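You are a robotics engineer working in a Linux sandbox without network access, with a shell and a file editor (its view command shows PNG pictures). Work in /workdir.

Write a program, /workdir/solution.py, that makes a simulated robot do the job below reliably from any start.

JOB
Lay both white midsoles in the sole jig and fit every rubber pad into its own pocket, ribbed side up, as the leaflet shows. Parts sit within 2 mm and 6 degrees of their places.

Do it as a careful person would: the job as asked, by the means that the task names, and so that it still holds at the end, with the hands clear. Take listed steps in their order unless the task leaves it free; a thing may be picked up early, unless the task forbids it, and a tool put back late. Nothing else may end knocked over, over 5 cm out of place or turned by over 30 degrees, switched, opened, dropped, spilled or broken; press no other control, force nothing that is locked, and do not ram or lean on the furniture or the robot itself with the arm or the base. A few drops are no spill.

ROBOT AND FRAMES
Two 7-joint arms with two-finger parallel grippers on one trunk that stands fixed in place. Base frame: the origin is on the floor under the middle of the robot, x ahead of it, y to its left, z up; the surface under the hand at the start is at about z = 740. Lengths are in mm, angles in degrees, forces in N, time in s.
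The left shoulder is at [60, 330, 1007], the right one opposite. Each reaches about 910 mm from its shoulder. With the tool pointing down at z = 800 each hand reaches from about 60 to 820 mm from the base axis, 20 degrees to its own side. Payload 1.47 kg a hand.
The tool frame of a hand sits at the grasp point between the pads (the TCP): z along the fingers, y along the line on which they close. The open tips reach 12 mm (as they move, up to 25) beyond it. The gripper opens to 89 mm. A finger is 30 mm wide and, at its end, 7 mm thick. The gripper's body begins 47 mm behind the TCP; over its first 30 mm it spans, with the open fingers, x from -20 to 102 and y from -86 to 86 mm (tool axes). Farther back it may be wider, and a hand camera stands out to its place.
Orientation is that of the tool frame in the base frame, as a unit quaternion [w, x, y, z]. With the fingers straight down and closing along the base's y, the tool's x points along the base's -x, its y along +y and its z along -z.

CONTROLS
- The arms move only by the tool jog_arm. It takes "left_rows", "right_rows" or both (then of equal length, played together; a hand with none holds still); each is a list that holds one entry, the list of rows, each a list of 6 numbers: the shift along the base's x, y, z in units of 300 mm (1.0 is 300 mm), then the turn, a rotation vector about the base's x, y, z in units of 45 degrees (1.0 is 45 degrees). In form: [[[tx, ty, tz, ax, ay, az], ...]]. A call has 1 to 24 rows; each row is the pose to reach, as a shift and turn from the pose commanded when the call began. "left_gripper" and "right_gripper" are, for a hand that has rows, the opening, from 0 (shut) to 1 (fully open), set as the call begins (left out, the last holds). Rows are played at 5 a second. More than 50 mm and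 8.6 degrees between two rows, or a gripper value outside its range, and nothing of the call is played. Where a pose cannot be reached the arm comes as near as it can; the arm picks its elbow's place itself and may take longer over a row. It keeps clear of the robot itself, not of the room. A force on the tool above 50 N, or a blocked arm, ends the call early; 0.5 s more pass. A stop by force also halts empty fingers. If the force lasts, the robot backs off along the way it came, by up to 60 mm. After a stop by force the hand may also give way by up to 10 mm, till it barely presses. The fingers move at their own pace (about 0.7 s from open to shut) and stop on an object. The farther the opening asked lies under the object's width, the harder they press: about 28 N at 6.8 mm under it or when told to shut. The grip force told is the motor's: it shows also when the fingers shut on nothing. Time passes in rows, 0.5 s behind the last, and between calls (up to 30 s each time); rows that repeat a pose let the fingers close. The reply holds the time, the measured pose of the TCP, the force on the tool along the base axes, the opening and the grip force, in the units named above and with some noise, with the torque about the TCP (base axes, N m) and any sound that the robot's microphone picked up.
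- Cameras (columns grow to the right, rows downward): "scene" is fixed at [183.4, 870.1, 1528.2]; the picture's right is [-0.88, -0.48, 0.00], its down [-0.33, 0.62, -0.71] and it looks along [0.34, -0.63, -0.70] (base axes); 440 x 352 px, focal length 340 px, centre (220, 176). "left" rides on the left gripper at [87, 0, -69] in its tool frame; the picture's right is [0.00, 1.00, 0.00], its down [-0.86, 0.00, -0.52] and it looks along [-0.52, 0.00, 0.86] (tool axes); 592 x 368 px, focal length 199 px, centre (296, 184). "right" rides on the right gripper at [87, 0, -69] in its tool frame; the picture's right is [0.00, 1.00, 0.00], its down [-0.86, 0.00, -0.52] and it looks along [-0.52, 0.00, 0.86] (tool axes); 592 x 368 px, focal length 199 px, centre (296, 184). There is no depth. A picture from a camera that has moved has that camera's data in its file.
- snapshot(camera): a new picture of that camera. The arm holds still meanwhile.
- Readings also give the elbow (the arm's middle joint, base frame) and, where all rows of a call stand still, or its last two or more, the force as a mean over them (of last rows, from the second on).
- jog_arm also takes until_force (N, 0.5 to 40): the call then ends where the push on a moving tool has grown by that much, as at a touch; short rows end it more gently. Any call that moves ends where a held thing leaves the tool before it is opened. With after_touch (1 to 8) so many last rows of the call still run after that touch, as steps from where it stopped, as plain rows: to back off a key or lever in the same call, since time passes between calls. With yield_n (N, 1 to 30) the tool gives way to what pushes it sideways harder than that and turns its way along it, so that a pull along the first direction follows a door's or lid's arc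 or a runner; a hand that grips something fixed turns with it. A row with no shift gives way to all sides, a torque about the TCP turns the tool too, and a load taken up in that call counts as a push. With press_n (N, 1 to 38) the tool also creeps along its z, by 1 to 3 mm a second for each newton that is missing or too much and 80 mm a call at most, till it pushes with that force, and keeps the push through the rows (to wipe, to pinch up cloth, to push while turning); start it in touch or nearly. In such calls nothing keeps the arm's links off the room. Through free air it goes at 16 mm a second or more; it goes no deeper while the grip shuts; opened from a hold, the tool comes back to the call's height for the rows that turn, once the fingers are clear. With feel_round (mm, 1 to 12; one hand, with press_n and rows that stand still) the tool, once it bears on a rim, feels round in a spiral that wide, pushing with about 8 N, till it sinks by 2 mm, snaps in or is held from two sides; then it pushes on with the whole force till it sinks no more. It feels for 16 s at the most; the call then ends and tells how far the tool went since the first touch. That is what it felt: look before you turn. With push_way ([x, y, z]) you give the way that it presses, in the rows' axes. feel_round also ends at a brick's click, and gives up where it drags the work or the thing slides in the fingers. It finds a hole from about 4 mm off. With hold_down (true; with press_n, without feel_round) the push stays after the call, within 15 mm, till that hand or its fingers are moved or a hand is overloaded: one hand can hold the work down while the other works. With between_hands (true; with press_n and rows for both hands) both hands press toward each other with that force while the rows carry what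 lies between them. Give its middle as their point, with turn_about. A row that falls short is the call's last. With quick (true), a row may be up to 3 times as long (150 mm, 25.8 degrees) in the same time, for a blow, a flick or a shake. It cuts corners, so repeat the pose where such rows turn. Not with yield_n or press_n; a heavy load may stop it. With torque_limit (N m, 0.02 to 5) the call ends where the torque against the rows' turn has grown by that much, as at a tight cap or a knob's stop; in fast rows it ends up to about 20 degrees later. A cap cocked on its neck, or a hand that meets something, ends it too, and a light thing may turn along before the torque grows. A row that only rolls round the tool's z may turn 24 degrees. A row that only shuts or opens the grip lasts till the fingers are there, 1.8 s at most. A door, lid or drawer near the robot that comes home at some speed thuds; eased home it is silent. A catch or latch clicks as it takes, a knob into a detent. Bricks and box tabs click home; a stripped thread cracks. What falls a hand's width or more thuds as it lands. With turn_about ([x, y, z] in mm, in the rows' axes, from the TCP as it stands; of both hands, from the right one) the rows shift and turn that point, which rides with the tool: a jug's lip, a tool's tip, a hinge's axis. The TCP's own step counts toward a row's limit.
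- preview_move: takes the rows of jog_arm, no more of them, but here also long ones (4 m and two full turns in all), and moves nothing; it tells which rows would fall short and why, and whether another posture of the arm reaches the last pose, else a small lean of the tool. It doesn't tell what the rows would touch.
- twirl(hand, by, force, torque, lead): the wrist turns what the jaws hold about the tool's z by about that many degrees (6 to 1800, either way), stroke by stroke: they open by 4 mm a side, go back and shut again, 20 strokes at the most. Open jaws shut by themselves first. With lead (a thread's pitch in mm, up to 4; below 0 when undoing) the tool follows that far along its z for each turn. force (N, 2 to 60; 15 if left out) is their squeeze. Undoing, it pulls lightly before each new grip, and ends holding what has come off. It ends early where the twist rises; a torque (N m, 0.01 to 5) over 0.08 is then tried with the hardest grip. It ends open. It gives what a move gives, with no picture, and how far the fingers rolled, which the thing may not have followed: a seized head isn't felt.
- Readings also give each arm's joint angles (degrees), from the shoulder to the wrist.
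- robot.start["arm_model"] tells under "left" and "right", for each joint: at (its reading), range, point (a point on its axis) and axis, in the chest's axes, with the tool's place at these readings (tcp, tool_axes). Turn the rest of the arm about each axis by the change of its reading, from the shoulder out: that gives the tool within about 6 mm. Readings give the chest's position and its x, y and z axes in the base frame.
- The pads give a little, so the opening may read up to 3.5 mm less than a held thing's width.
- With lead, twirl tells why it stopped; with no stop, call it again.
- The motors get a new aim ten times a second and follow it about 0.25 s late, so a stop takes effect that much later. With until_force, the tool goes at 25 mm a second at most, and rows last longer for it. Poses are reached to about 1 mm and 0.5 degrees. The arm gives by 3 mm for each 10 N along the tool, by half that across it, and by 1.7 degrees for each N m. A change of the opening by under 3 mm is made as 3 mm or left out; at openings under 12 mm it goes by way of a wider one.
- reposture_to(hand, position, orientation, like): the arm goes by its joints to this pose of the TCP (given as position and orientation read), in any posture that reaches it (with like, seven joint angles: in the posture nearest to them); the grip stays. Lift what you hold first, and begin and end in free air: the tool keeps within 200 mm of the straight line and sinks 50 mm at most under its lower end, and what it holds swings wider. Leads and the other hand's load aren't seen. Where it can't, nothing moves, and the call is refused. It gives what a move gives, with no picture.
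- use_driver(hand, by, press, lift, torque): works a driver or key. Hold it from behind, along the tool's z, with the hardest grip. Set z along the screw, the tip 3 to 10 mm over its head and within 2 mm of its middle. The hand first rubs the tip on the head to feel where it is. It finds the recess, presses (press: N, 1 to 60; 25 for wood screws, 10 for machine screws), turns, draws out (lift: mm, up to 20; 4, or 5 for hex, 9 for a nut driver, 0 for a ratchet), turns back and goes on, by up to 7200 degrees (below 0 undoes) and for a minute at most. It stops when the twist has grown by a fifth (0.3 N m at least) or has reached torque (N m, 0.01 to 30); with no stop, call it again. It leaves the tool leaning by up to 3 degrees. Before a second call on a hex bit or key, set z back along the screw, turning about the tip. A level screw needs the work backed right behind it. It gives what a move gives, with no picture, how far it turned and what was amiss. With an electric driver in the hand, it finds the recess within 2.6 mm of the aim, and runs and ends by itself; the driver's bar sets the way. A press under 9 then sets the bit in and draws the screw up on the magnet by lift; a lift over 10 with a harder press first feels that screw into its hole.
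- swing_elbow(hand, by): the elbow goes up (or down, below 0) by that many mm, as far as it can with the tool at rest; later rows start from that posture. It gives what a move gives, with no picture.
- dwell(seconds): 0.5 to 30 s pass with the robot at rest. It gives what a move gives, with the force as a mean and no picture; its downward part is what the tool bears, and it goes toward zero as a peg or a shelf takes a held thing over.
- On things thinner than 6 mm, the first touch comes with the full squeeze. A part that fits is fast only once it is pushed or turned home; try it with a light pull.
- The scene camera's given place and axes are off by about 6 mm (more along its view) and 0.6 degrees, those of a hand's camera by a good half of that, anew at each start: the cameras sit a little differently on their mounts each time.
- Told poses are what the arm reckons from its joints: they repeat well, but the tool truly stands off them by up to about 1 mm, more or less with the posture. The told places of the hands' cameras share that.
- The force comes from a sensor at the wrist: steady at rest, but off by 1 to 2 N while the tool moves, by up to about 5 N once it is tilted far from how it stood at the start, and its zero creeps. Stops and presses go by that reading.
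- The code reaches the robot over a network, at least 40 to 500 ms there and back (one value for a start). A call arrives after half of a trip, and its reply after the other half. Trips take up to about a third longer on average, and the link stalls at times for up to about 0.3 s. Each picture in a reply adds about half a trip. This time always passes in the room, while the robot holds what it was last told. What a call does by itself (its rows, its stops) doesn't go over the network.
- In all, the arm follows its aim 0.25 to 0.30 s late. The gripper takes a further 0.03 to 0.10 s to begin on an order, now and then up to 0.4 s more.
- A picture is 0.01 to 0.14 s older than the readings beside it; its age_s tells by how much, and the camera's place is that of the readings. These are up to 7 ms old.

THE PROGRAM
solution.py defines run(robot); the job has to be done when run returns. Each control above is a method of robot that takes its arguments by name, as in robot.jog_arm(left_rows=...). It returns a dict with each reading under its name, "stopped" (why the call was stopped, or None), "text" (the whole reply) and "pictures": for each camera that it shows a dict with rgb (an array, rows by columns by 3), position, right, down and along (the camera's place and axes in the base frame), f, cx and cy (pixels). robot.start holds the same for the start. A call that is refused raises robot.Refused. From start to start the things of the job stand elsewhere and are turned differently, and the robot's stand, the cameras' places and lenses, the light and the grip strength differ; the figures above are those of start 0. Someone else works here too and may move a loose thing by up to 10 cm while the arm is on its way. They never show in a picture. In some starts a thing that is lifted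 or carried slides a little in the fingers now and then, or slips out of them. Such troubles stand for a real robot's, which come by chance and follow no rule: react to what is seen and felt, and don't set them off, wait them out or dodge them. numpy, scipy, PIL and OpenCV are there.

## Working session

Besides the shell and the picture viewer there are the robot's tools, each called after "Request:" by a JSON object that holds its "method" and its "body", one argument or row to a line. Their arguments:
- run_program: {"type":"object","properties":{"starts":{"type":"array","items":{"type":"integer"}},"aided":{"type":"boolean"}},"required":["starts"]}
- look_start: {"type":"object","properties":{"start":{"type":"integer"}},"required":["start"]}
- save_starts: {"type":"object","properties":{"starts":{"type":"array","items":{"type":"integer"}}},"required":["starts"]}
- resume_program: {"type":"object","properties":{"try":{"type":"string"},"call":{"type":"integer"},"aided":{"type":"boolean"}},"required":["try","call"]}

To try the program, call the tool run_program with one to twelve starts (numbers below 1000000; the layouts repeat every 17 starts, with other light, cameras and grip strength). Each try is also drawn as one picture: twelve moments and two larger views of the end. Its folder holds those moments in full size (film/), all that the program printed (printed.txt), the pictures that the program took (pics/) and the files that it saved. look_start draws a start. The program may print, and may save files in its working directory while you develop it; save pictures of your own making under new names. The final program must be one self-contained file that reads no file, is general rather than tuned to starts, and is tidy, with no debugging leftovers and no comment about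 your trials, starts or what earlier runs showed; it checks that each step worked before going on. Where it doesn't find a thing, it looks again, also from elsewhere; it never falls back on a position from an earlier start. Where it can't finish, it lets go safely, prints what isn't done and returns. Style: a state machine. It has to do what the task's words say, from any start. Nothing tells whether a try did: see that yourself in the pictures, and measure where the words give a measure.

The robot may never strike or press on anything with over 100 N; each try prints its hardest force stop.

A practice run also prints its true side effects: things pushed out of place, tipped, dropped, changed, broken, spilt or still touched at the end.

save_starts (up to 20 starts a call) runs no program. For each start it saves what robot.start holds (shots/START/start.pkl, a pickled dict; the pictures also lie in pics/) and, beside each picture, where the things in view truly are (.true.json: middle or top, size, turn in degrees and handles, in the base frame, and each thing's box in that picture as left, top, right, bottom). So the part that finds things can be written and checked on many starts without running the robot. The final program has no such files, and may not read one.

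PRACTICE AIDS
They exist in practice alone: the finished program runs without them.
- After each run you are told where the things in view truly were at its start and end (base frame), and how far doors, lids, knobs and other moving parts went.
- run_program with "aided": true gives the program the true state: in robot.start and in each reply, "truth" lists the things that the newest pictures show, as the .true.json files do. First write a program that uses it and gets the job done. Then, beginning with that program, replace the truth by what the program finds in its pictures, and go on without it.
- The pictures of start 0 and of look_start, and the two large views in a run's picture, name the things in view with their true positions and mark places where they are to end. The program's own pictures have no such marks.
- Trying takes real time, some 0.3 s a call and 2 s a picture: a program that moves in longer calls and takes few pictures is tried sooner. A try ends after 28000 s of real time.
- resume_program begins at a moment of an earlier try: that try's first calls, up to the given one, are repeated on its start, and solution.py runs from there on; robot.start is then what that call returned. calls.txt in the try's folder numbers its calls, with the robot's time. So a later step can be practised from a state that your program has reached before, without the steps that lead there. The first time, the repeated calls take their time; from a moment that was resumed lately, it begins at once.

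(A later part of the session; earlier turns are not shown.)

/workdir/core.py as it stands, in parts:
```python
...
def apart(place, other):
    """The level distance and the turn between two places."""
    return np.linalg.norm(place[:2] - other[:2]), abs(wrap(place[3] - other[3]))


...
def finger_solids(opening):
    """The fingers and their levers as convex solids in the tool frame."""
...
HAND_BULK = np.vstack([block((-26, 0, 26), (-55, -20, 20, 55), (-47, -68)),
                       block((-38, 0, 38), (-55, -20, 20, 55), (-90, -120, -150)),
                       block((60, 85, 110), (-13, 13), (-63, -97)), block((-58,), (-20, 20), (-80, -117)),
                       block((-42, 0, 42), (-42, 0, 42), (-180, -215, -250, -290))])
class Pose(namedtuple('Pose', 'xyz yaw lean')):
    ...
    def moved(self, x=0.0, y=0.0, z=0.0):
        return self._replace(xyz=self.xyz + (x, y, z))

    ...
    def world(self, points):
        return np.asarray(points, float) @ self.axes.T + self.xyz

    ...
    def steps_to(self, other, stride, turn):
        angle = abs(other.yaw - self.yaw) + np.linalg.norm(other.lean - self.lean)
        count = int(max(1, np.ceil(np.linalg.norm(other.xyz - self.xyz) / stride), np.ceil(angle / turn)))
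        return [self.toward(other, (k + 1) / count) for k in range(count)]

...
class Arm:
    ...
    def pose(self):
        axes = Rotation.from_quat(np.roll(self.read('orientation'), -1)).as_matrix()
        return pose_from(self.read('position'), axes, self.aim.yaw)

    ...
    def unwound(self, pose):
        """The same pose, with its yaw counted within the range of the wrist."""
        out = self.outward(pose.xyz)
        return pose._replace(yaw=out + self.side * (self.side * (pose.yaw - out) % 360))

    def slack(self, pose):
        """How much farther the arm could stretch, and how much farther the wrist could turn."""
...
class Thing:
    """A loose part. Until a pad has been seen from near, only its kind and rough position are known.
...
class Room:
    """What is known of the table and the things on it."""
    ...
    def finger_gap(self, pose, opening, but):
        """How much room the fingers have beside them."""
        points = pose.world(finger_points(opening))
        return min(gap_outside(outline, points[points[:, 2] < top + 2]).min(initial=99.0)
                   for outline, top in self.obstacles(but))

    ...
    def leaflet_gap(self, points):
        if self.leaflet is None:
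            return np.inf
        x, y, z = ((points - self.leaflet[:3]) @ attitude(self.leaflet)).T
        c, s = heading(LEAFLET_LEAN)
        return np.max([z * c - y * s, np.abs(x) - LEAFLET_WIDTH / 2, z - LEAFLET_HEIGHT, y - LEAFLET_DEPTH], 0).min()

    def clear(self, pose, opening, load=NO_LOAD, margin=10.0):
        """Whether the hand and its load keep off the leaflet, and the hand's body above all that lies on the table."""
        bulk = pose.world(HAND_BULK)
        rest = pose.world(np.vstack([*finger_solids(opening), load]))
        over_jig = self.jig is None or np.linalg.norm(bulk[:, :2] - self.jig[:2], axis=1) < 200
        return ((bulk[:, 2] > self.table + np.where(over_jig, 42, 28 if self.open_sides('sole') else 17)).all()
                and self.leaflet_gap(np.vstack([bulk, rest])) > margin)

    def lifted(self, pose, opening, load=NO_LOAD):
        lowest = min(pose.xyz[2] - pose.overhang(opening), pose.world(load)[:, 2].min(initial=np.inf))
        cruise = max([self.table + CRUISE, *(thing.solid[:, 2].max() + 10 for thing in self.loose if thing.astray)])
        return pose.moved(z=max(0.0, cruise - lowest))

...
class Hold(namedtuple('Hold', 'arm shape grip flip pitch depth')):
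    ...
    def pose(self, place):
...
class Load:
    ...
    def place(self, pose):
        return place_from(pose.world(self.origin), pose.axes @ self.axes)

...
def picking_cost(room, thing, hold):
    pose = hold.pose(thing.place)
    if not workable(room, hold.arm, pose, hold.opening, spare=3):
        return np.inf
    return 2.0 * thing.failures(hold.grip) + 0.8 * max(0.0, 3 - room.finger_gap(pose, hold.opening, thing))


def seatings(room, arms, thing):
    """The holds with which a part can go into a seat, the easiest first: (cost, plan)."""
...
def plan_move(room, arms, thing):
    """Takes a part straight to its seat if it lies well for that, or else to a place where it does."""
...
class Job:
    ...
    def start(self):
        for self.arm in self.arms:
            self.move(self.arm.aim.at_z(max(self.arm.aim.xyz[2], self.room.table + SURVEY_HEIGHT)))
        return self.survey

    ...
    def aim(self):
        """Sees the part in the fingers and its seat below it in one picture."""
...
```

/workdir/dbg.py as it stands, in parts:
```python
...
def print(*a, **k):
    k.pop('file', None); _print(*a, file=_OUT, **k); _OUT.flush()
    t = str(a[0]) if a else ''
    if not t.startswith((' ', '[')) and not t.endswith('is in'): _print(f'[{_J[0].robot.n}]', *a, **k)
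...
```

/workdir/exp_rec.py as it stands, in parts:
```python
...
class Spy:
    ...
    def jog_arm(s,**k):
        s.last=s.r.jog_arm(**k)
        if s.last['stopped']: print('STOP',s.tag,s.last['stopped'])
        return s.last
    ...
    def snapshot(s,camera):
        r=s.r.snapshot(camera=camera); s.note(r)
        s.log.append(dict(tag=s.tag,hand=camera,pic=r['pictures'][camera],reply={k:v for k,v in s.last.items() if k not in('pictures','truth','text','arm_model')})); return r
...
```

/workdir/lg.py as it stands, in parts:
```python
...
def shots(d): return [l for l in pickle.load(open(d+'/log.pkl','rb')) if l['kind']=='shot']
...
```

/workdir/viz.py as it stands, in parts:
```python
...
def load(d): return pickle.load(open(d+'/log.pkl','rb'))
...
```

```bash
cd /workdir && sed -n 331,640p src/g_job.py
```

```text
            first, second = sorted(misfits.values())[:2]
            if second - first > 0.09:
                break
        sides = room.open_sides(thing.kind) if thing.kind not in ALIKE else SIDES
        key = min((key for key in fits if key[0] in sides), key=misfits.get, default=None)
        if key is None or fits[key].quality < 0.65:
            return False
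        thing.side, thing.place = key[0], fits[key].place
        for other in room.loose:
            if other.side is None and not other.astray and apart(other.place, thing.place)[0] < 95:
                (side, fit), *_ = identify_pad(view, other.kind, other.place)[0]
                if fit.quality > 0.8 and fit.count > 120:
                    other.side, other.place = side, fit.place
        return True

    def gauge_bed(self):
        """Measures a midsole's bed with the hand that will bring it, since the midsole will hide it."""
        hold, seat, room = self.plan.hold, self.plan.goal, self.room
        view = self.look_at(seat[:3], 165, 55, [hold.arm], hold.pose(seat).yaw, 62)
        room.hide_fitted(view, ORDER)
        fit = self.fit_beds(view)
        if fit.quality < 0.7:
            raise self.look_again('the jig is no longer where it was')
        room.jig = fit.place
        return self.approach

    def approach(self):
        """Brings the open fingers over the part and makes sure that it is still there."""
        thing, hold = self.thing, self.plan.hold
        self.use(hold.arm)
        self.travel(self.room.lifted(hold.pose(thing.place).moved(z=20), hold.opening), hold.opening)
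        view = self.arm.look()
        self.room.hide_fitted(view, PADS)
        fit = fit_edges([view], thing.shape.edges, thing.place, (2, 2, 0, 2, 0, 0), (3.5, 2, 1.2))
        shift, turn = apart(fit.place, thing.place)
        if fit.quality < 0.55 or shift > 4 or turn > 6:
            thing.failed_lines.append(hold.grip.line)
            raise Setback(f'the {thing.kind} is no longer where it was')
        thing.place = fit.place
        return self.grip

    def grip(self):
        """Feels for the table beside the part, shuts the fingers at the right height and sees how the part sits."""
        thing, hold, arm = self.thing, self.plan.hold, self.arm
        thing.failed_lines.append(hold.grip.line)
        pose = hold.pose(thing.place)
        down = pose.at_z(thing.place[2] + pose.overhang(arm.opening))
        self.move(self.room.lifted(pose, arm.opening), down.moved(z=thing.shape.height + 4))
        arm.touch(down.moved(z=-3), 2)
        ground = arm.pose.xyz[2] - arm.pose.overhang(arm.opening)
        if ground > thing.place[2] + thing.shape.height - 3.5:
            raise Setback(f'the fingers have no room beside the {thing.kind}')
        place = flat_place(thing.place, ground if abs(ground - thing.place[2]) < 2.5 else thing.place[2], thing.place[3])
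        pose = hold.pose(place)
        self.move(pose.at_z(max(pose.xyz[2], ground + pose.overhang(hold.grip.width) + 0.5)))
        self.shut()
        across = heading(arm.pose.yaw + 90)
        place[:2] += across * (across @ (arm.pose.xyz - pose.xyz)[:2])
        if self.plan.side is not None:
            place[3] += arm.pose.yaw - pose.yaw
            _, fit = self.fit_held(place)
            if fit.quality < 0.5:
                self.let_go()
                raise Setback(f'the {thing.kind} does not show between the fingers')
            place = fit.place
        self.load = Load(thing.shape, place, arm.pose)
        return self.carry

    def shut(self):
        """Shuts the fingers on the part, and lets go again if what they hold is not as wide as it should be."""
        width = self.plan.hold.grip.width
        self.arm.set_opening(0)
        self.grip_width, self.balks = self.arm.opening, 0
        if abs(self.grip_width + 1.5 - width) > (0.4 * width if self.plan.side is None else 2.5):
            self.let_go()
            raise Setback(f'the {self.thing.kind} is not between the fingers as it should be')

    def let_go(self):
        self.arm.set_opening(max(self.arm.opening + 7, self.plan.hold.opening if self.load is None else 0))
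        self.load = None
        self.rise()

    def check_grip(self):
        if abs(self.arm.opening - self.grip_width) > (2 if self.plan.side is not None else 0.5 * self.grip_width):
            raise Setback(f'the grip on the {self.thing.kind} has changed')

    def putting_pose(self, place):
        pose, _ = putting_pose(self.room, self.arm, self.load, place, self.arm.opening)
        if pose is None:
            raise Setback(f'the place for the {self.thing.kind} is out of reach')
        return pose

    def carry(self):
        self.rise()
        self.check_grip()
        self.thing.failed_lines.clear()
        goal = self.plan.goal if self.plan.side is None else self.room.seat(self.thing.kind, self.plan.side)
        self.travel(self.room.lifted(self.putting_pose(goal), self.arm.opening, self.carried))
        self.check_grip()
        return self.lay_down if self.plan.side is None else self.aim

    def lay_down(self):
        """Puts the part on the table. If it meets something too early at several spots, it hangs low in the fingers."""
        thing, arm, goal = self.thing, self.arm, self.plan.goal
        pose = self.putting_pose(goal)
        arm.touch(pose.moved(z=-6), 3)
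        self.check_grip()
        early = arm.pose.xyz[2] - pose.xyz[2]
        if early > 6.5 + 12 * self.balks:
            self.balks += 1
            self.room.blocked_spots.append(goal[:2])
            raise Setback('something lies in the way')
        thing.astray |= early > 3
        thing.place = self.load.place(arm.pose)
        if not thing.astray:
            thing.place = flat_place(thing.place, self.room.table, thing.place[3])
        self.let_go()
        return self.choose

    def aim(self):
        """Sees the part in the fingers and its seat below it in one picture."""
        thing, room, place = self.thing, self.room, self.load.place(self.arm.pose)
        view, fit = self.fit_held(place)
        shift, turn = apart(fit.place, place)
        if thing.kind == 'sole' and fit.quality > 0.7 and max(shift, turn, tilt_of(fit.place - place)) < 2.5:
            self.load = Load(thing.shape, fit.place, self.arm.pose)
        elif thing.kind == 'sole' or fit.quality < 0.4 or shift > 0.8:
            raise Setback(f'the {thing.kind} has slid in the fingers')
        view.hide(thing.shape.solid(fit.place))
        if room.soles:
            unmoved = self.refit_sole(view, -self.plan.side if thing.kind == 'sole' else self.plan.side)
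        else:
            fit = self.fit_beds(view)
            unmoved = fit.quality > 0.6 and apart(fit.place, room.jig)[0] < 3
        if not unmoved:
            raise self.look_again('the jig is no longer where it was')
        return self.insert

    def insert(self):
        """Lowers the part until it meets something; if that is too high up, tries again a little to the side."""
        thing, arm = self.thing, self.arm
        seat = self.room.seat(thing.kind, self.plan.side)
        pose = self.putting_pose(seat)
        corner = seat[2] - pose.world(self.carried)[:, 2].min()
        entry = corner + (PIN_HEIGHT if thing.kind == 'sole' else POCKET_DEPTH)
        under_fingers = {'sole': 0.0, 'flex': PAD_HEIGHT}.get(thing.kind, POCKET_DEPTH)
        home = max(corner, seat[2] + under_fingers - pose.xyz[2] + pose.overhang(arm.opening + 1.5))
        for nudge in NUDGES:
            at = pose.moved(*turned(nudge, pose.yaw))
            self.move(arm.aim.at_z(max(arm.aim.xyz[2], at.xyz[2] + entry + 3)), at.moved(z=entry + 3))
            if not arm.touch(at.moved(z=-4), 5):
                raise self.look_again('nothing was felt where the seat should be')
            self.check_grip()
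            if arm.pose.xyz[2] - pose.xyz[2] < home + min(2.2, (entry - home) / 2):
                thing.place = seat
                self.let_go()
                return self.check
        raise Setback(f'the {thing.kind} does not go into its seat')

    def check(self):
        """Sees whether the part lies in its seat. A pad that the fingers did not take all the way is pressed home."""
        kind, side, room = self.thing.kind, self.plan.side, self.room
        if kind == 'sole':
            room.soles[side] = room.seat('sole', side)
        room.fitted.add((kind, side))
        room.loose.remove(self.thing)
        home = self.press(kind, side) if kind == 'flex' or (self.thing.astray and kind != 'sole') else True
        self.move(self.arm.aim.moved(z=15), opening=70)
        if not (home and self.shows_seated(self.arm.look(), kind, side)):
            self.confirm(kind, side, home)
        print(f'{kind} {side:+d} is in')
        return self.choose

    def press(self, kind, side):
        """Presses on a pad; tells whether its top lies as high as it should."""
        point = shifted(self.room.seat(kind, side), shape_of(kind, side).grips[0].point, PAD_HEIGHT)
        return abs(self.feel_height(point[:2], point[2], 8) - point[2]) < 1.8

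    def look_over(self, side):
        return self.look_at(self.room.soles[side][:3] + (0, 0, SOLE_HEIGHT), 150, 55)

    def shows_seated(self, view, kind, side):
        room = self.room
        if not self.refit_sole(view, side):
            return False
        seat, place = room.seat(kind, side), room.soles[side]
        if kind != 'sole':
            view = copy(view)
            room.hide_fitted(view, PADS, but=(kind, side))
            rim = shape_of(kind, side).rim._replace(foot=POCKET_DEPTH)
            place, quality, *_ = fit_edges([view], [rim], seat, (2, 2, 0, 3, 0, 0), (2.5, 1.5, 1))
            if quality < 0.55 or not pocket_filled(view, kind, side, room.soles[side]):
                return False
        shift, turn = apart(place, seat)
        return shift < (3 if kind == 'sole' else 1.6) and turn < 4

    def confirm(self, kind, side, home=True):
        """Settles a doubt about a part by a look from above and by pressing. One that is not in its seat is astray."""
        room, view = self.room, self.look_over(side)
        if home and self.shows_seated(view, kind, side):
            return
        if kind != 'sole':
            if not self.refit_sole(view, side):
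                raise self.look_again('the jig is no longer where it was')
            if pocket_filled(view, kind, side, room.soles[side]) and self.press(kind, side):
                return
        self.thing, self.plan = Thing(kind, room.seat(kind, side), side), None
        room.loose.append(self.thing)
        room.fitted.remove((kind, side))
        if kind == 'sole':
            del room.soles[side]
        self.lose()
        raise Setback(f'the {kind} does not lie in its seat')

    # ------------------------------------------------------------ trouble, and the end

    def lose(self):
        self.thing.astray, self.load = True, None
        self.dropped.add(self.thing.kind)

    def recover(self):
        """Gets the hand up, and whatever it holds back onto the table."""
        self.count('setbacks')
        arm, thing = self.arm, self.thing
        if self.load:
            arm.set_opening(0)
            place = self.load.place(arm.pose)
            if arm.opening < 4:
                thing.place = flat_place(place, self.room.table, place[3])
                self.lose()
        self.rise()
        if not self.load:
            return self.choose
        self.grip_width = arm.opening
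        goal = shifting_goal(self.room, thing, self.plan.hold, self.load, np.r_[place[:3], place[3], self.plan.goal[4:]])
        if goal is None:
            raise GiveUp(f'no free place for the {thing.kind}')
        self.plan = Plan(self.plan.hold, goal, None)
        return self.carry

    def search(self):
        """Looks from three sides for a part that is astray, and tells how it lies."""
        thing, room = self.thing, self.room
        finder = (SoleFinder if thing.kind == 'sole' else PadFinder)(room, thing)
        first = None
        for turn in (0, 120, 240):
            about = {} if first is None else {'about_yaw': first + turn, 'leeway': 40}
            arm, pose = self.best_sight(finder.near, finder.height, 85, **about)
            if pose is not None or first is None:
                finder.add(self.look_from(arm, pose))
                first = pose.yaw if first is None else first
        if not finder.find():
            self.decoys.append(thing)
            raise self.look_again(f'the {thing.kind} that fell is not to be seen')
        if not thing.astray:
            return self.locate
        if self.plan and self.plan.side in room.open_sides(thing.kind) and tilt_of(thing.place) < 25:
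            off_seat = thing.shape.middle(thing.place) - thing.shape.middle(room.seat(thing.kind, self.plan.side))
            if np.linalg.norm(off_seat) < 4.5 and finder.right_side_up():
                return self.check
        self.plan = Rescue(room, self.arms, thing).plan()
        if self.plan is None:
            raise self.look_again(f'no way to take the {thing.kind} as it lies')
        return self.rescue

    def rescue(self):
        """Takes up a part that is astray."""
        thing, hold = self.thing, self.plan.hold
        thing.failed_lines.append(hold.grip.line)
        self.use(hold.arm)
        arm, pose = hold.arm, hold.pose(thing.place)
        self.travel(self.room.lifted(pose, hold.opening), hold.opening)
        if arm.touch(pose, 2):
            self.move(arm.aim.moved(z=0.8 + pose.overhang(hold.grip.width) - pose.overhang(arm.opening)))
        self.shut()
        self.load = Load(thing.shape, thing.place, arm.pose)
        return self.carry

    def inspect(self):
        """Looks over both soles from above."""
        self.count('inspections')
        for side in SIDES:
            view = self.look_over(side)
            if not self.refit_sole(view, side):
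                raise self.look_again('the jig is no longer where it was')
            for kind in PADS:
                if not self.shows_seated(view, kind, side):
                    self.confirm(kind, side)
        return self.finish

    def finish(self):
        """Lets go of anything held, parks both hands and tells what is left undone."""
        for self.arm in (self.arm, *self.arms):
            try:
                if self.load:
                    self.arm.touch(self.arm.aim.at_z(self.room.table), 3)
                    self.let_go()
                self.park()
            except (Setback, self.robot.Refused) as trouble:
                print(f'finish: {trouble}')
        undone = [f'{kind} {side:+d}' for kind in ORDER for side in self.room.open_sides(kind)]
        print('Not done: ' + ', '.join(undone) if undone else 'All parts are in their places.')


def run(robot):
    Job(robot).run()
```

```bash
cd /workdir && ls runs | tail -12; grep -n -v "^     " runs/018_start11/full.txt | cut -c1-260 | sed -n '1,400p' | grep -n -A14 -m2 "no way" | head -60; cat lg.py | head -40; cat t10.py | head -40
```

```text
015_start5
015_start6
016_start3
016_start4
017_start3
017_start4
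018_start10
018_start11
018_start12
018_start7
018_start8
018_start9
99:213:approach: no way for the right hand
100-214:[250 t=449] recover 
101-215:[251 t=453] choose 
102-216:[251 t=453] locate 
103-217:[253 t=454] approach inner 1 at [901.4, -300.0, 740.0, 121.4, 0.0, -0.0] right line 0 w 32.7 flip 180 pitch -55 depth 8.0 -> None [480.0, -219.5, 740.0, 159.1, 0.0, -0.0]
104:218:approach: no way for the right hand
105-219:[253 t=454] recover 
106-220:[254 t=458] choose 
107-221:[254 t=458] locate 
108-222:[256 t=459] approach inner 1 at [901.3, -300.0, 740.0, 121.3, 0.0, -0.0] right line 0 w 32.7 flip 180 pitch -55 depth 8.0 -> None [480.0, -219.5, 740.0, 159.0, 0.0, -0.0]
109-223:approach: no way for the right hand
110-224:[256 t=459] recover 
111-225:[257 t=463] choose 
112-226:[257 t=463] locate 
113-227:[259 t=465] approach inner 1 at [901.3, -300.0, 740.0, 121.3, 0.0, -0.0] right line 0 w 32.7 flip 180 pitch -55 depth 8.0 -> None [480.0, -219.5, 740.0, 159.0, 0.0, -0.0]
114-228:approach: no way for the right hand
115-229:[259 t=465] recover 
116-230:[260 t=469] choose 
117-231:[260 t=469] locate 
118-232:[262 t=470] approach inner 1 at [901.3, -300.0, 740.0, 121.3, 0.0, -0.0] right line 0 w 32.7 flip 180 pitch -55 depth 8.0 -> None [480.0, -219.5, 740.0, 159.0, 0.0, -0.0]
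from viz import *
np.set_printoptions(linewidth=200,suppress=True,precision=2)
def shots(d): return [l for l in pickle.load(open(d+'/log.pkl','rb')) if l['kind']=='shot']
def fits(d): return [l for l in pickle.load(open(d+'/log.pkl','rb')) if l['kind']=='fit']
def view(l): return mkview(l,l['mount'] if l['mount'].any() else None)
def big(v,k=2.2,gain=1.3): return cv2.resize(np.clip(v.rgb*gain*(0.6+0.4*v.free[...,None]),0,255).astype(np.uint8),None,fx=k,fy=k,interpolation=cv2.INTER_CUBIC)
# offline planner check on the true layouts
from core import *
import json,pickle,sys,time,glob
np.set_printoptions(linewidth=200,suppress=True,precision=0)
class Fake: pass
def layout(s):
    seen={}
    for c in ['scene','left','right']:
        for t in json.load(open(f'shots/{s}/pics/000_{c}.true.json'))['things']: seen[(t['name'],tuple(t['centre']))]=t
    for d in glob.glob(f'runs/01[01]_start{s}'):
        for t in pickle.load(open(d+'/log.pkl','rb'))['things']:
            if t['name']=='leaflet': seen[(t['name'],tuple(t['centre']))]=t
    return list(seen.values())
def sim(s,rng,jitter=0,verbose=True):
    r=Fake(); r.start=pickle.load(open(f'shots/{s}/start.pkl','rb')); arms=[Arm(r,n) for n in('left','right')]
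    T=layout(s); room=Room(); j=[t for t in T if t['name']=='sole jig'][0]; room.jig=flat_place(j['centre'],740,j['yaw'])
    lf=[t for t in T if t['name']=='leaflet' and abs(t['centre'][1]-j['centre'][1])<200]
    room.leaflet=shifted(flat_place(lf[0]['centre'],740,lf[0]['yaw']),(0,-96.5),0) if lf else flat_place(room.jig[:2]+(185,0),740,-90)
    for k in ORDER:
        L=[t for t in T if t['name'].split()[0]==('midsole' if k=='sole' else k) and t['name']!='heel lift']
        sides=rng.permutation([1,-1])
        for t,sd in zip(L,sides): room.loose.append(Thing(k,flat_place(t['centre'],740,t['yaw']+(rng.uniform(-180,180) if jitter and k!='sole' else 0)),1,1 if k in ALIKE else int(sd)))
    out=[]
    for th in list(room.loose):
        for n in range(3):
            c=th.place[:3]+(0,0,10); sg=min((room.sight(a,c,120,20) for a in arms),key=lambda x:x[1])
            p=plan_move(room,arms,th)
            if p is None: out.append(f'{th.kind}@{th.place[:2]} NOPLAN'); break
            h=p.hold; a=h.arm; g=h.pose(th.place); ld=Load(h.shape,th.place,g); put,tilt=putting_pose(room,a,ld,p.goal,h.opening)
            msg=''
            if sg[0] is None: msg+=' NOSIGHT'
            a.aim=a.unwound(upright((480,470*a.side,950),0))
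            if room.route(a,room.lifted(g,h.opening),h.opening) is None: msg+=' NOROUTE1'
            a.aim=g
            if put is None or room.route(a,room.lifted(put,h.opening,ld.points),h.opening,ld.points) is None: msg+=' NOROUTE2'
            fg=room.finger_gap(g,h.opening,th)
            if msg or (verbose and (h.pitch or tilt or fg<3)): out.append(f"{th.kind}{th.place[:2]}{a.name[0]} p{h.pitch} t{tilt} l{int(h.grip.line)}"+(f' gap{fg:.0f}' if fg<3 else '')+(f'->{p.goal[:2]}' if p.side is None else '')+msg)
            elif verbose and p.side is None: out.append(f'{th.kind}->{p.goal[:2]}')
            th.place=p.goal
            if p.side is not None:
```

```bash
cd /workdir && grep -v "^     " runs/018_start7/full.txt | cut -c1-330 | head -40
```

```text
[0 t=0] start 
[2 t=2] survey 
[21 t=35] calibrate 
[33 t=70] calibrate 
[46 t=101] calibrate 
[46 t=101] take_stock 
[46 t=101] choose table 739.63 jig [590.7, 10.6, 739.6, 270.0] leaflet [787.5, 24.5, 739.6, -92.5] [('sole', 1.0, [636.0, 193.0]), ('sole', 1.0, [620.0, -185.0]), ('arch', 4.6, [577.0, -271.0]), ('arch', 3.5, [541.0, 435.0]), ('heel', 4.1, [558.0, 308.0]), ('heel', 2.0, [486.0, -351.0]), ('outer', 2.9, [829.0, 298.0]), ('outer',
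[46 t=101] locate 
[48 t=115] gauge_bed 
[50 t=119] approach sole 1 at [635.9, 193.8, 739.6, 265.5, 0.0, 0.0] left line 0 w 54.1 flip 0 pitch 0 depth 12.0 -> 1 [592.3, 64.8, 751.6, 270.0, 0.0, 0.0]
[52 t=122] grip 
[57 t=131] carry 
carry: the left hand stopped on its way (stopped in row 3 (left hand): the held thing left the tool; the commanded pose is now the measured one)
[58 t=133] recover 
[60 t=135] choose 
[60 t=135] search 
found sole True astray False at [625.0, 203.0, 749.0] tilt 0 in 11s; truth ([-0.0, -1.0, 0.0], 0)
[67 t=149] locate 
[69 t=158] gauge_bed 
[71 t=162] approach sole 1 at [624.4, 202.5, 739.6, 267.3, 0.0, 0.0] left line 0 w 54.1 flip 0 pitch 0 depth 12.0 -> 1 [592.2, 64.9, 751.6, 269.9, 0.0, 0.0]
approach: the sole is no longer where it was
[73 t=166] recover 
[74 t=167] choose 
[74 t=167] locate 
[76 t=169] approach sole 1 at [681.9, 242.1, 739.6, 266.7, 0.0, 0.0] left line 0 w 54.1 flip 0 pitch 0 depth 12.0 -> None [320.0, -289.3, 739.6, 207.5, 0.0, 0.0]
[78 t=172] grip 
[82 t=181] carry 
[85 t=188] lay_down 
[89 t=199] choose 
[89 t=199] locate 
[91 t=202] gauge_bed 
[93 t=207] approach sole 1 at [319.2, -290.1, 739.6, 206.9, 0.0, 0.0] left line 0 w 54.1 flip 0 pitch 0 depth 12.0 -> 1 [591.7, 64.7, 751.6, 269.9, 0.0, 0.0]
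[95 t=211] grip 
[100 t=220] carry 
[102 t=226] aim 
[103 t=226] insert want [575.14, 70.98, 780.41] tilt 0 w 54.2
[107 t=234] check 
sole +1 is in
[109 t=235] choose 
[109 t=235] locate 
```

```bash
cd /workdir && cat srch.py; cat viz.py; cat t15.py; sed -n 40,60p t10.py
```

```text
from lg import *
import core
def episodes(d):
    L=shots(d); out=[]; cur=[]
    for l in L:
        if l['state']=='search' and (not cur or (l['call']-cur[-1]['call']<=7 and len(cur)<3)): cur.append(l)
        else:
            if cur: out.append(cur)
            cur=[l] if l['state']=='search' else []
    if cur: out.append(cur)
    return out
def setup(ep):
    l=ep[0]; room=Room(); room.table=l['table']; room.jig=l['jig']; room.middle=l['jig']; room.soles=l['soles']; room.fitted=l['fitted']; room.leaflet=l['leaflet']
    for k,s,p,me in l['loose']:
        t=Thing(k,p.copy(),s); room.loose.append(t)
        if me: thing=t; t.astray=True
    room.lookalikes=[Thing(k,p) for k,p in l['lookalikes']]
    f=(SoleFinder if thing.kind=='sole' else PadFinder)(room,thing)
    for l in ep: f.add(view(l))
    ts=[x for l in ep for x in l['truth'] or [] if thing.kind in x['name'] and 'jig' not in x['name'] and 'lift' not in x['name']]
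    tr=min(ts,key=lambda x:np.linalg.norm(np.array(x['centre'])-f.near))
    return f,tr
def crop(v,img,c,half=45,k=3):
    c=np.round(v.project(np.array(c,float))).astype(int); M=np.array([[k,0,-(c[0]-half)*k],[0,k,-(c[1]-half)*k]],float)
    return cv2.warpAffine(img,M,(2*half*k,2*half*k),flags=cv2.INTER_LINEAR),M
from core import *
import dev
def overlay(v,edges,place,reach=2.2,k=5,half=55,gain=1.5):
    c=np.round(v.project(to_world(place,[[0,0,5]]))[0]).astype(int)
    M=np.array([[k,0,-(c[0]-half)*k],[0,k,-(c[1]-half)*k]],float)
    im=cv2.warpAffine(np.clip(v.rgb*gain*(0.6+0.4*v.free[...,None]),0,255).astype(np.uint8),M,(2*half*k,2*half*k),flags=cv2.INTER_CUBIC)
    for e in edges:
        pts,pix,ac,w,*_=v.trace([e],place,reach)
        for a,b,ww in zip(v.project(to_world(place,pts)),pix,w):
            A=tuple(np.round(M@[*a,1]).astype(int).tolist());B=tuple(np.round(M@[*b,1]).astype(int).tolist())
            cv2.line(im,A,B,(255,255,0) if ww>.3 else (255,0,255),1); cv2.circle(im,A,1,(0,255,0),-1)
    return im
import pickle,glob
REC=['runs/010_start1']+sorted(glob.glob('runs/011_start*'),key=lambda s:int(s.split('start')[1]))
def load(d): return pickle.load(open(d+'/log.pkl','rb'))
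def mkview(l,mount=None):
    h=l['hand']; r=l['reply']; p=l['pic']
    v=View(p,l.get('told') or (np.array(p['position']),Rotation.from_matrix([p['right'],p['down'],p['along']]).as_matrix()),np.zeros(6) if mount is None else mount)
    R=Rotation.from_quat(np.roll(r[h+'_orientation'],-1)).as_matrix()
    for s in (*finger_solids(r[h+'_gripper_width']),PALM): v.hide(s@R.T+r[h+'_position'],7 if mount is None else 1)
    return v
from lg import *
import sys
ims=[]
for a in sys.argv[1:]:
    d,c=a.split(':'); l=[l for l in shots('runs/'+d) if l['call']>=int(c)][0]; print(d,l['call'],l['state'])
    ims.append(cv2.resize(np.clip(view(l).rgb*1.2,0,255).astype(np.uint8),None,fx=1.3,fy=1.3,interpolation=cv2.INTER_CUBIC))
dev.save(dev.grid(ims,2))
            if p.side is not None:
                room.loose.remove(th); room.fitted.add((th.kind,p.side))
                if th.kind=='sole': room.soles[p.side]=p.goal
                break
        else: out.append(th.kind+' LOOP')
    return room,out
if __name__=='__main__':
    for s in range(17):
        t0=time.time(); room,out=sim(s,np.random.default_rng(s+int(sys.argv[1])),int(sys.argv[1]),len(sys.argv)<3); print(s,room.jig[[0,1,3]],len(room.fitted),round(time.time()-t0),'; '.join(out))
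```

```bash
cd /workdir && cat > st.py <<'E'
from lg import *
class Fake: pass
def state(d,call):
    l=[l for l in shots('runs/'+d) if l['call']>=call][0]
    room=Room(); room.table=l['table']; room.jig=l['jig']; room.middle=l['jig']; room.soles=l['soles']; room.fitted=l['fitted']; room.leaflet=l['leaflet']; thing=None
    for k,s,p,me in l['loose']:
        t=Thing(k,p.copy(),s); room.loose.append(t)
        if me: thing=t
    r=Fake(); r.start=pickle.load(open('shots/0/start.pkl','rb')); arms=[Arm(r,n) for n in('left','right')]
    for a in arms:
        if a.name==l['hand']:
            a.reply=l['reply']; a.aim=a.unwound(a.pose); arm=a
    return room,arms,arm,thing,l
E
cat > t30.py <<'E'
from st import *
room,arms,arm,th,l=state('018_start7',76); print(l['state'],th.place,room.leaflet)
for cost,p in seatings(room,arms,th)[:12]:
    h=p.hold; pose=h.pose(th.place)
    print(h.arm.name,h.flip,h.pitch,round(cost,2),picking_cost(room,th,h),np.array(h.arm.slack(pose)),room.clear(pose,h.opening),room.finger_gap(pose,h.opening,th))
print([(t.kind,t.side,t.place[:2]) for t in room.loose if apart(t.place,th.place)[0]<200])
room,arms,arm,th,l=state('018_start11',253); print(l['state'],th.place,room.leaflet,arm.aim)
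th.side=1; th.place=np.array([901.4, -300.0, 740.0, 121.4, 0.0, -0.0])
p=plan_move(room,arms,th); h=p.hold; g=room.lifted(h.pose(th.place).moved(z=20),h.opening); print(g, room.clear(g,88.9,margin=6),room.clear(g,h.opening,margin=6))
for q in arm.aim.steps_to(g,35,7.5):
    q=room.lifted(q,88.9); print(q.xyz,round(q.yaw),q.lean,room.clear(q,88.9,margin=6),room.leaflet_gap(q.world(np.vstack([HAND_BULK,*finger_solids(88.9)]))).round(1),q.world(HAND_BULK)[:,2].min().round(),np.array(arm.slack(q)))
E
python t30.py 2>&1 | cut -c1-260 | head -60
```

```text
locate [624.41 202.51 739.63 267.35   0.     0.  ] [787.5   24.5  739.63 -92.5    0.     0.  ]
left 0 0 0.65 0.0 [155.08 158.22] True 38.31903412057832
right 0 0 0.68 inf [-52.62 120.79] True 38.31903412057832
right 180 0 1.0 inf [-52.62  35.21] True 38.31903412057832
left 180 0 1.03 inf [155.08  -2.22] True 38.31903412057832
left 0 -8 3.05 0.0 [189.56 156.83] True 39.45033133771864
left 0 8 3.05 0.0 [118.9  156.88] True 43.17398468192093
right 0 -8 3.08 inf [-29.1  114.84] True 39.45033133771864
right 0 8 3.08 inf [-77.78 115.  ] True 43.17398468192093
right 180 -8 3.4 inf [-77.78  29.27] True 43.1739846819209
right 180 8 3.4 inf [-29.1  29.4] True 39.45033133771864
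left 180 -8 3.43 inf [118.9  -3.6] True 43.1739846819209
left 180 8 3.43 inf [189.56  -3.56] True 39.45033133771864
[('sole', 1, array([624.41, 202.51])), ('heel', None, array([557.65, 307.98]))]
locate [ 901.24 -299.99  740.04  121.53    0.     -0.  ] [792.5  -40.   740.04 -89.5    0.     0.  ] Pose(xyz=array([ 836.7, -335. ,  816. ]), yaw=np.float64(-148.10920819815428), lean=array([15.98,  0.98]))
Pose(xyz=array([ 887.67, -308.47,  811.89]), yaw=np.float64(-148.6), lean=array([46.95, 28.66])) False True
[ 845.2  -330.58  815.31] -148 [21.14  5.59] True 20.4 844.0 [ 14.25 130.54]
[ 853.69 -326.16  814.63] -148 [26.3 10.2] True 19.3 839.0 [ 22.63 126.47]
[ 862.19 -321.73  813.94] -148 [31.46 14.82] True 14.5 834.0 [ 28.62 122.45]
[ 870.68 -317.31  813.26] -148 [36.62 19.43] True 9.6 829.0 [ 32.02 118.48]
[ 879.18 -312.89  812.57] -149 [41.79 24.04] True 7.0 822.0 [ 32.71 114.55]
[ 887.67 -308.47  811.89] -149 [46.95 28.66] False 5.0 810.0 [ 30.78 110.67]
```

```bash
cd /workdir && for s in 9 10; do grep -n -B26 -A3 "does not go into" runs/018_start$s/full.txt | cut -c1-230; echo ----; done; grep -n -B10 -A3 "nothing was felt" runs/018_start10/full.txt | cut -c1-230; cat t17.py
```

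```text
190-[244 t=488] insert want [620.94, -110.35, 797.54] tilt 0 w 26.1
191-     touch [620.4, -110.2, 796.3] f [0.3, 0.0, 0.3] w 26.1 
192-[248 t=494] check 
193-     truth outer ball pad off [0.4, 0.5, 0.4] tilt 0 z [765.0, 775.0]
194-     fit refit_sole q 0.96 n 319 mis 0.09 d [-0.1, 0.3, -0.0, 0.3, -0.0, 0.0]
195-     fit shows_seated q 0.98 n 139 mis 0.05 d [0.4, 0.8, -0.0, -0.7, -0.0, 0.0]
196-outer -1 is in
197-[250 t=495] choose 
198-[250 t=495] locate 
199-[252 t=499] approach inner 1 at [619.5, -306.2, 739.6, 174.2, -0.0, -0.0] right line 104 w 27.0 flip 0 pitch 0 depth 4.5 -> 1 [631.0, -4.3, 764.6, 270.4, 0.0, 0.0]
200-     fit approach q 1.0 n 145 mis 0.04 d [0.4, 0.5, -0.0, -0.0, -0.0, 0.0]
201-[254 t=503] grip 
202-     touch [621.5, -306.0, 763.4] f [0.1, 0.2, 0.3] w 38.7 
203-     truth inner ball pad off [0.1, 0.6, 0.4] tilt 1 z [740.0, 750.0]
204-     fit fit_held q 0.97 n 67 mis 0.06 d [-0.4, -0.1, 0.0, -0.0, 0.0, -0.0]
205-[259 t=511] carry 
206-[261 t=516] aim 
207-     truth inner ball pad off [0.4, 0.2, 1.7] tilt 1 z [786.0, 797.0]
208-     fit fit_held q 0.94 n 67 mis 0.1 d [0.0, -0.0, -0.0, -0.0, 0.0, -0.0]
209-     fit refit_sole q 0.93 n 237 mis 0.11 d [-1.5, 0.3, -0.0, -0.2, -0.0, 0.0]
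210-[262 t=516] insert want [629.01, -2.49, 795.2] tilt 0 w 26.1
211-     touch [629.8, -1.9, 798.4] f [0.4, -0.1, 0.3] w 26.1 
212-     touch [628.6, -3.8, 798.7] f [0.6, 0.4, 0.4] w 26.1 
213-     touch [629.4, -1.1, 799.3] f [0.4, -0.2, 0.7] w 26.1 
214-     touch [630.0, -2.0, 798.0] f [0.0, 0.0, -0.2] w 26.1 
215-     touch [627.7, -3.4, 799.1] f [0.2, 0.1, 0.5] w 26.1 
216:insert: the inner does not go into its seat
217-[272 t=534] recover 
218-[274 t=537] carry 
219-[276 t=542] lay_down 
----
129-[168 t=359] insert want [516.53, 115.46, 794.88] tilt 0 w 43.7
130-     touch [516.5, 114.6, 795.3] f [0.2, -0.4, 0.6] w 43.7 
131-[172 t=366] check 
132-     truth heel pad off [-0.6, -0.5, -0.1] tilt 0 z [765.0, 775.0]
133-     fit refit_sole q 1.0 n 390 mis 0.02 d [0.7, 0.1, 0.0, 0.2, 0.0, -0.0]
134-     fit shows_seated q 1.0 n 194 mis 0.02 d [0.1, -0.4, -0.0, -0.0, -0.0, -0.0]
135-heel +1 is in
136-[174 t=368] choose 
137-[174 t=368] locate 
138-[176 t=372] approach heel 1 at [657.4, -227.0, 740.1, 88.7, 0.0, 0.0] right line 90 w 45.5 flip 0 pitch 0 depth 4.5 -> -1 [516.8, 4.0, 765.1, 269.8, 0.0, 0.0]
139-     fit approach q 1.0 n 194 mis 0.02 d [-0.7, -0.6, -0.0, -0.2, 0.0, 0.0]
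140-[181 t=387] grip 
141-     touch [656.5, -227.6, 761.4] f [0.6, -0.5, 1.2] w 57.1 
142-     truth heel pad off [-0.7, 0.6, -0.1] tilt 0 z [740.0, 750.0]
143-     fit fit_held q 0.93 n 114 mis 0.13 d [-0.0, 0.3, -0.0, -0.0, 0.0, 0.0]
144-[186 t=395] carry 
145-[189 t=405] aim 
146-     truth heel pad off [-0.2, 0.1, 0.8] tilt 0 z [787.0, 797.0]
147-     fit fit_held q 0.88 n 114 mis 0.2 d [0.0, 0.1, -0.0, 0.0, -0.0, 0.0]
148-     fit refit_sole q 0.97 n 429 mis 0.05 d [-0.4, 0.2, -0.0, -0.0, -0.0, -0.0]
149-[190 t=405] insert want [516.37, 4.49, 794.88] tilt 0 w 43.7
150-     touch [516.1, 4.8, 798.6] f [0.4, -0.7, 0.4] w 43.7 
151-     touch [516.5, 3.2, 799.1] f [0.6, -0.3, 0.8] w 43.7 
152-     touch [516.3, 5.9, 798.9] f [0.6, -0.6, 0.5] w 43.7 
153-     touch [517.3, 4.5, 798.1] f [0.4, -0.2, -0.5] w 43.7 
154-     touch [515.7, 4.5, 798.2] f [0.3, -0.6, 0.0] w 43.7 
155:insert: the heel does not go into its seat
156-[200 t=424] recover 
157-[202 t=426] carry 
158-[204 t=430] lay_down 
----
237-     touch [693.1, 403.1, 764.4] f [0.0, -0.3, 0.6] w 39.3 
238-     truth inner ball pad off [-0.3, 0.5, -0.1] tilt 0 z [740.0, 750.0]
239-     fit fit_held q 0.99 n 67 mis 0.05 d [-0.0, -0.0, -0.0, 0.0, 0.0, -0.0]
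240-[290 t=595] carry 
241-[292 t=601] aim 
242-     truth inner ball pad off [-1.2, -0.6, -0.0] tilt 0 z [786.0, 796.0]
243-     fit fit_held q 0.88 n 66 mis 0.14 d [0.1, 0.3, 0.0, 0.0, 0.0, 0.0]
244-     fit refit_sole q 0.94 n 252 mis 0.07 d [0.9, -0.0, 0.0, -0.1, 0.0, -0.0]
245-[293 t=601] insert want [630.9, 22.59, 796.01] tilt 0 w 26.0
246-     touch [630.8, 22.6, 795.6] f [-1.2, 0.5, 4.7] w 26.0 NONE
247:insert: nothing was felt where the seat should be
248-[295 t=606] recover 
249-[297 t=608] carry 
250-[299 t=612] lay_down 
import re,sys,glob,collections,numpy as np
S=collections.defaultdict(list)
for d in sys.argv[1:]:
    L=open(d+'/full.txt').read().split('\n')
    for i,l in enumerate(L):
        m=re.search(r'approach (\w+) (-?\d) at .* (left|right) line (\S+) flip (\d+) pitch (\S+)',l)
        if m: cur=m.groups()
        if '] insert want' in l:
            w=eval(re.search(r'want (\[.*?\])',l).group(1)); hs=[]; k=i+1
            while 'touch' in L[k]: hs.append(eval(re.search(r'touch (\[.*?\])',L[k]).group(1))[2]-w[2]); k+=1
            ok='] check' in L[k]
            S[cur[0]].append((len(hs) if ok else 0, cur[4], d.split('start')[1], np.round(hs,1).tolist()))
for k,v in S.items():
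    print(k,len(v),'first',sum(x[0]==1 for x in v),'fail',sum(x[0]==0 for x in v),'home',np.round(np.percentile([x[3][-1] for x in v if x[0]],[0,50,100]),1))
    print('    ',[(x[0],x[1],x[2],x[3][0]) for x in v if x[0]!=1])
```

```bash
cd /workdir && sed -n 186,203p runs/018_start10/calls.txt | cut -c1-200; sed -n 260,275p runs/018_start9/calls.txt | cut -c1-200; cat > t31.py <<'E'
from st import *
for d,c in (('018_start10',190),('018_start9',262)):
    l=[l for l in shots('runs/'+d) if l['call']>=c][0]
    print(l['state'],l['load'],l['soles'][l['side']],l['side'])
    for t in l['truth']:
        if np.linalg.norm(np.array(t['centre'][:2])-l['load'][:2])<120: print('  ',t['name'],t['centre'],t['yaw'],t['tilt'])
E
python t31.py | cut -c1-200
```

```text
186 395.4 s snapshot
187 397.1 s jog_arm
188 402.1 s jog_arm
189 404.6 s jog_arm
190 404.9 s snapshot
191 406.6 s jog_arm
192 408.9 s jog_arm
193 410.4 s jog_arm
194 412.5 s jog_arm
195 413.9 s jog_arm
196 416.0 s jog_arm
197 417.5 s jog_arm
198 419.8 s jog_arm
199 421.3 s jog_arm
200 423.6 s jog_arm
201 425.1 s jog_arm
202 426.4 s jog_arm
203 427.7 s jog_arm
260 512.5 s jog_arm
261 516.4 s jog_arm
262 516.6 s snapshot
263 518.1 s jog_arm
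264 520.3 s jog_arm
265 521.7 s jog_arm
266 523.9 s jog_arm
267 525.2 s jog_arm
268 527.4 s jog_arm
269 528.7 s jog_arm
270 531.0 s jog_arm
271 532.4 s jog_arm
272 534.5 s jog_arm
273 535.9 s jog_arm
274 537.0 s jog_arm
275 538.2 s jog_arm
aim [516.16   3.95 786.24 -90.16   0.08   0.08] [592.53   5.5  752.12 269.83   0.     0.  ] -1
   sole jig [590.0, 60.0, 753.0] -90.0 0
   heel pad [516.0, 115.0, 770.0] -91.0 0
   midsole [593.0, 5.0, 761.0] -90.0 0
   heel pad [516.0, 4.0, 792.0] -90.0 0
   arch plate [573.0, 0.0, 770.0] -90.0 0
aim [630.62  -4.19 785.27 -89.62  -0.18  -0.16] [593.02  13.17 751.57 270.45   0.     0.  ] 1
   sole jig [590.0, -40.0, 753.0] -90.0 0
   midsole [593.0, 14.0, 761.0] -90.0 0
   arch plate [573.0, 19.0, 770.0] -89.0 0
   inner ball pad [631.0, -4.0, 792.0] -90.0 1
   outer ball pad [621.0, 33.0, 770.0] -89.0 0
   midsole [592.0, -94.0, 761.0] -90.0 0
   heel pad [516.0, 15.0, 770.0] -90.0 0
   arch plate [573.0, -99.0, 770.0] -90.0 0
   outer ball pad [621.0, -113.0, 770.0] -89.0 0
```

```bash
cd /workdir && cp solution.py bak/solution_018.py && cat > solution.py <<'E'
import numpy as np
def run(robot):
    r=robot.start; h='right'
    def p(tag,r): print(tag,r[h+'_position'],r[h+'_orientation'],r[h+'_wrist_force'],r[h+'_wrist_torque'],r[h+'_gripper_width'],r['stopped'])
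    p('start',r); z0=r[h+'_position'][2]
    def down(n,f):
        r=robot.jog_arm(**{h+'_rows':[[[0,0,-1.5*(k+1)/300,0,0,0] for k in range(n)]]},until_force=f); p(f,r); print('   ',r['text'][:300].replace('\n',' ')); return r
    down(8,5); down(5,8); down(6,12); down(7,18)
    robot.snapshot(camera=h)
E
```

```text
(no output)
```

Request:
{"method": "resume_program", "body": {
  "try": "018_start10",
  "call": 191,
  "aided": true
}}

```text
start 10: the program ran to its end; ended at 416 s after 5 calls; force stops 0; side effects: sole heel1 is still touched; picture: runs/019_start10/film.png
truly, at the start (base frame, mm): sole jig middle [590.0, 60.0, 753.0], turned -90.0 degrees; midsole middle [617.0, 249.0, 749.0], turned -100.0 degrees; heel pad middle [602.0, 455.0, 745.0], turned -129.0 degrees; arch plate middle [798.0, 444.0, 745.0], turned 53.0 degrees; inner ball pad middle [704.0, -151.0, 745.0], turned -149.0 degrees; outer ball pad middle [610.0, 385.0, 745.0], turned 59.0 degrees; flex pad middle [550.0, -326.0, 745.0], turned 0.0 degrees; toe pad middle [359.0, 426.0, 745.0], turned 128.0 degrees; midsole middle [541.0, -128.0, 749.0], turned -93.0 degrees; heel pad middle [657.0, -227.0, 745.0], turned 89.0 degrees; arch plate middle [470.0, -210.0, 745.0], turned -73.0 degrees; inner ball pad middle [693.0, 404.0, 745.0], turned -129.0 degrees; outer ball pad middle [802.0, -205.0, 745.0], turned -28.0 degrees; flex pad middle [778.0, 335.0, 745.0], turned 94.0 degrees; toe pad middle [442.0, -317.0, 745.0], turned 136.0 degrees
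truly, at the end (base frame, mm): sole jig middle [590.0, 60.0, 753.0], turned -90.0 degrees; midsole middle [593.0, 114.0, 761.0], turned -90.0 degrees; heel pad middle [516.0, 115.0, 770.0], turned -91.0 degrees; arch plate middle [574.0, 119.0, 770.0], turned -90.0 degrees; inner ball pad middle [704.0, -151.0, 745.0], turned -149.0 degrees; outer ball pad middle [610.0, 385.0, 745.0], turned 59.0 degrees; flex pad middle [550.0, -326.0, 745.0], turned 0.0 degrees; toe pad middle [359.0, 426.0, 745.0], turned 128.0 degrees; midsole middle [593.0, 6.0, 761.0], turned -90.0 degrees; heel pad middle [517.0, 5.0, 770.0], turned -90.0 degrees; arch plate middle [574.0, 1.0, 770.0], turned -90.0 degrees; inner ball pad middle [693.0, 404.0, 745.0], turned -129.0 degrees; outer ball pad middle [802.0, -205.0, 745.0], turned -28.0 degrees; flex pad middle [778.0, 335.0, 745.0], turned 94.0 degrees; toe pad middle [442.0, -317.0, 745.0], turned 136.0 degrees; heel lift middle [500.0, 578.0, 743.0], turned -88.0 degrees
start [515.6, 4.8, 803.4] [0.001, 0.708, 0.706, -0.001] [0.8, -0.3, -0.2] [0.05, 0.11, -0.02] 43.7 None
5 [516.0, 5.1, 797.7] [0.0, 0.708, 0.706, -0.001] [0.5, -0.2, 0.2] [0.03, 0.06, -0.02] 43.7 stopped in row 7 (right hand): the force on the tool changed by as much as was asked; the commanded pose now lies on the row's line, as far along as the tool got
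    t: 408.8 left_position: [479.8, 470.4, 950.3] left_orientation: [0.001, 0.805, -0.593, -0.001] left_wrist_force: [-0.1, -0.5, 0.3] left_wrist_torque: [0.07, -0.01, 0.02] left_gripper_width: 88.8 left_gripper_force: 0.1 left_joint angles: [3.2, -4.2, -21.3, 124.2, -1.8, 59.8, -89.9] left_elbow: [88.0
8 [516.2, 5.1, 794.3] [0.001, 0.708, 0.706, 0.001] [-0.4, -0.5, 4.7] [0.01, 0.11, -0.02] 43.7 None
    t: 410.7 left_position: [479.7, 470.4, 950.4] left_orientation: [0.0, 0.805, -0.593, 0.0] left_wrist_force: [0.1, -0.3, 0.3] left_wrist_torque: [0.04, 0.0, 0.02] left_gripper_width: 88.8 left_gripper_force: 0.2 left_joint angles: [3.2, -4.2, -21.3, 124.2, -1.8, 59.8, -89.9] left_elbow: [88.0, 348.1,
12 [516.7, 5.1, 794.4] [0.001, 0.709, 0.705, 0.001] [0.5, 0.3, 1.1] [0.03, 0.09, -0.03] 43.7 stopped in row 6 (right hand): the force on the tool changed by as much as was asked; the commanded pose now lies on the row's line, as far along as the tool got
    t: 412.7 left_position: [479.8, 470.5, 950.4] left_orientation: [0.001, 0.805, -0.593, -0.001] left_wrist_force: [-0.2, -0.4, 0.2] left_wrist_torque: [0.05, -0.04, 0.01] left_gripper_width: 88.8 left_gripper_force: 0.0 left_joint angles: [3.2, -4.2, -21.3, 124.2, -1.7, 59.8, -89.9] left_elbow: [88.0
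18 [517.0, 5.1, 794.6] [0.003, 0.71, 0.705, 0.001] [0.0, -0.8, 1.9] [0.1, 0.14, -0.01] 43.7 stopped in row 7 (right hand): the force on the tool changed by as much as was asked; the commanded pose now lies on the row's line, as far along as the tool got
    t: 415.3 left_position: [479.8, 470.5, 950.4] left_orientation: [0.001, 0.805, -0.593, -0.001] left_wrist_force: [-0.1, -0.3, 0.1] left_wrist_torque: [0.04, -0.01, 0.02] left_gripper_width: 88.8 left_gripper_force: 0.2 left_joint angles: [3.2, -4.2, -21.3, 124.2, -1.7, 59.8, -89.9] left_elbow: [88.0
```

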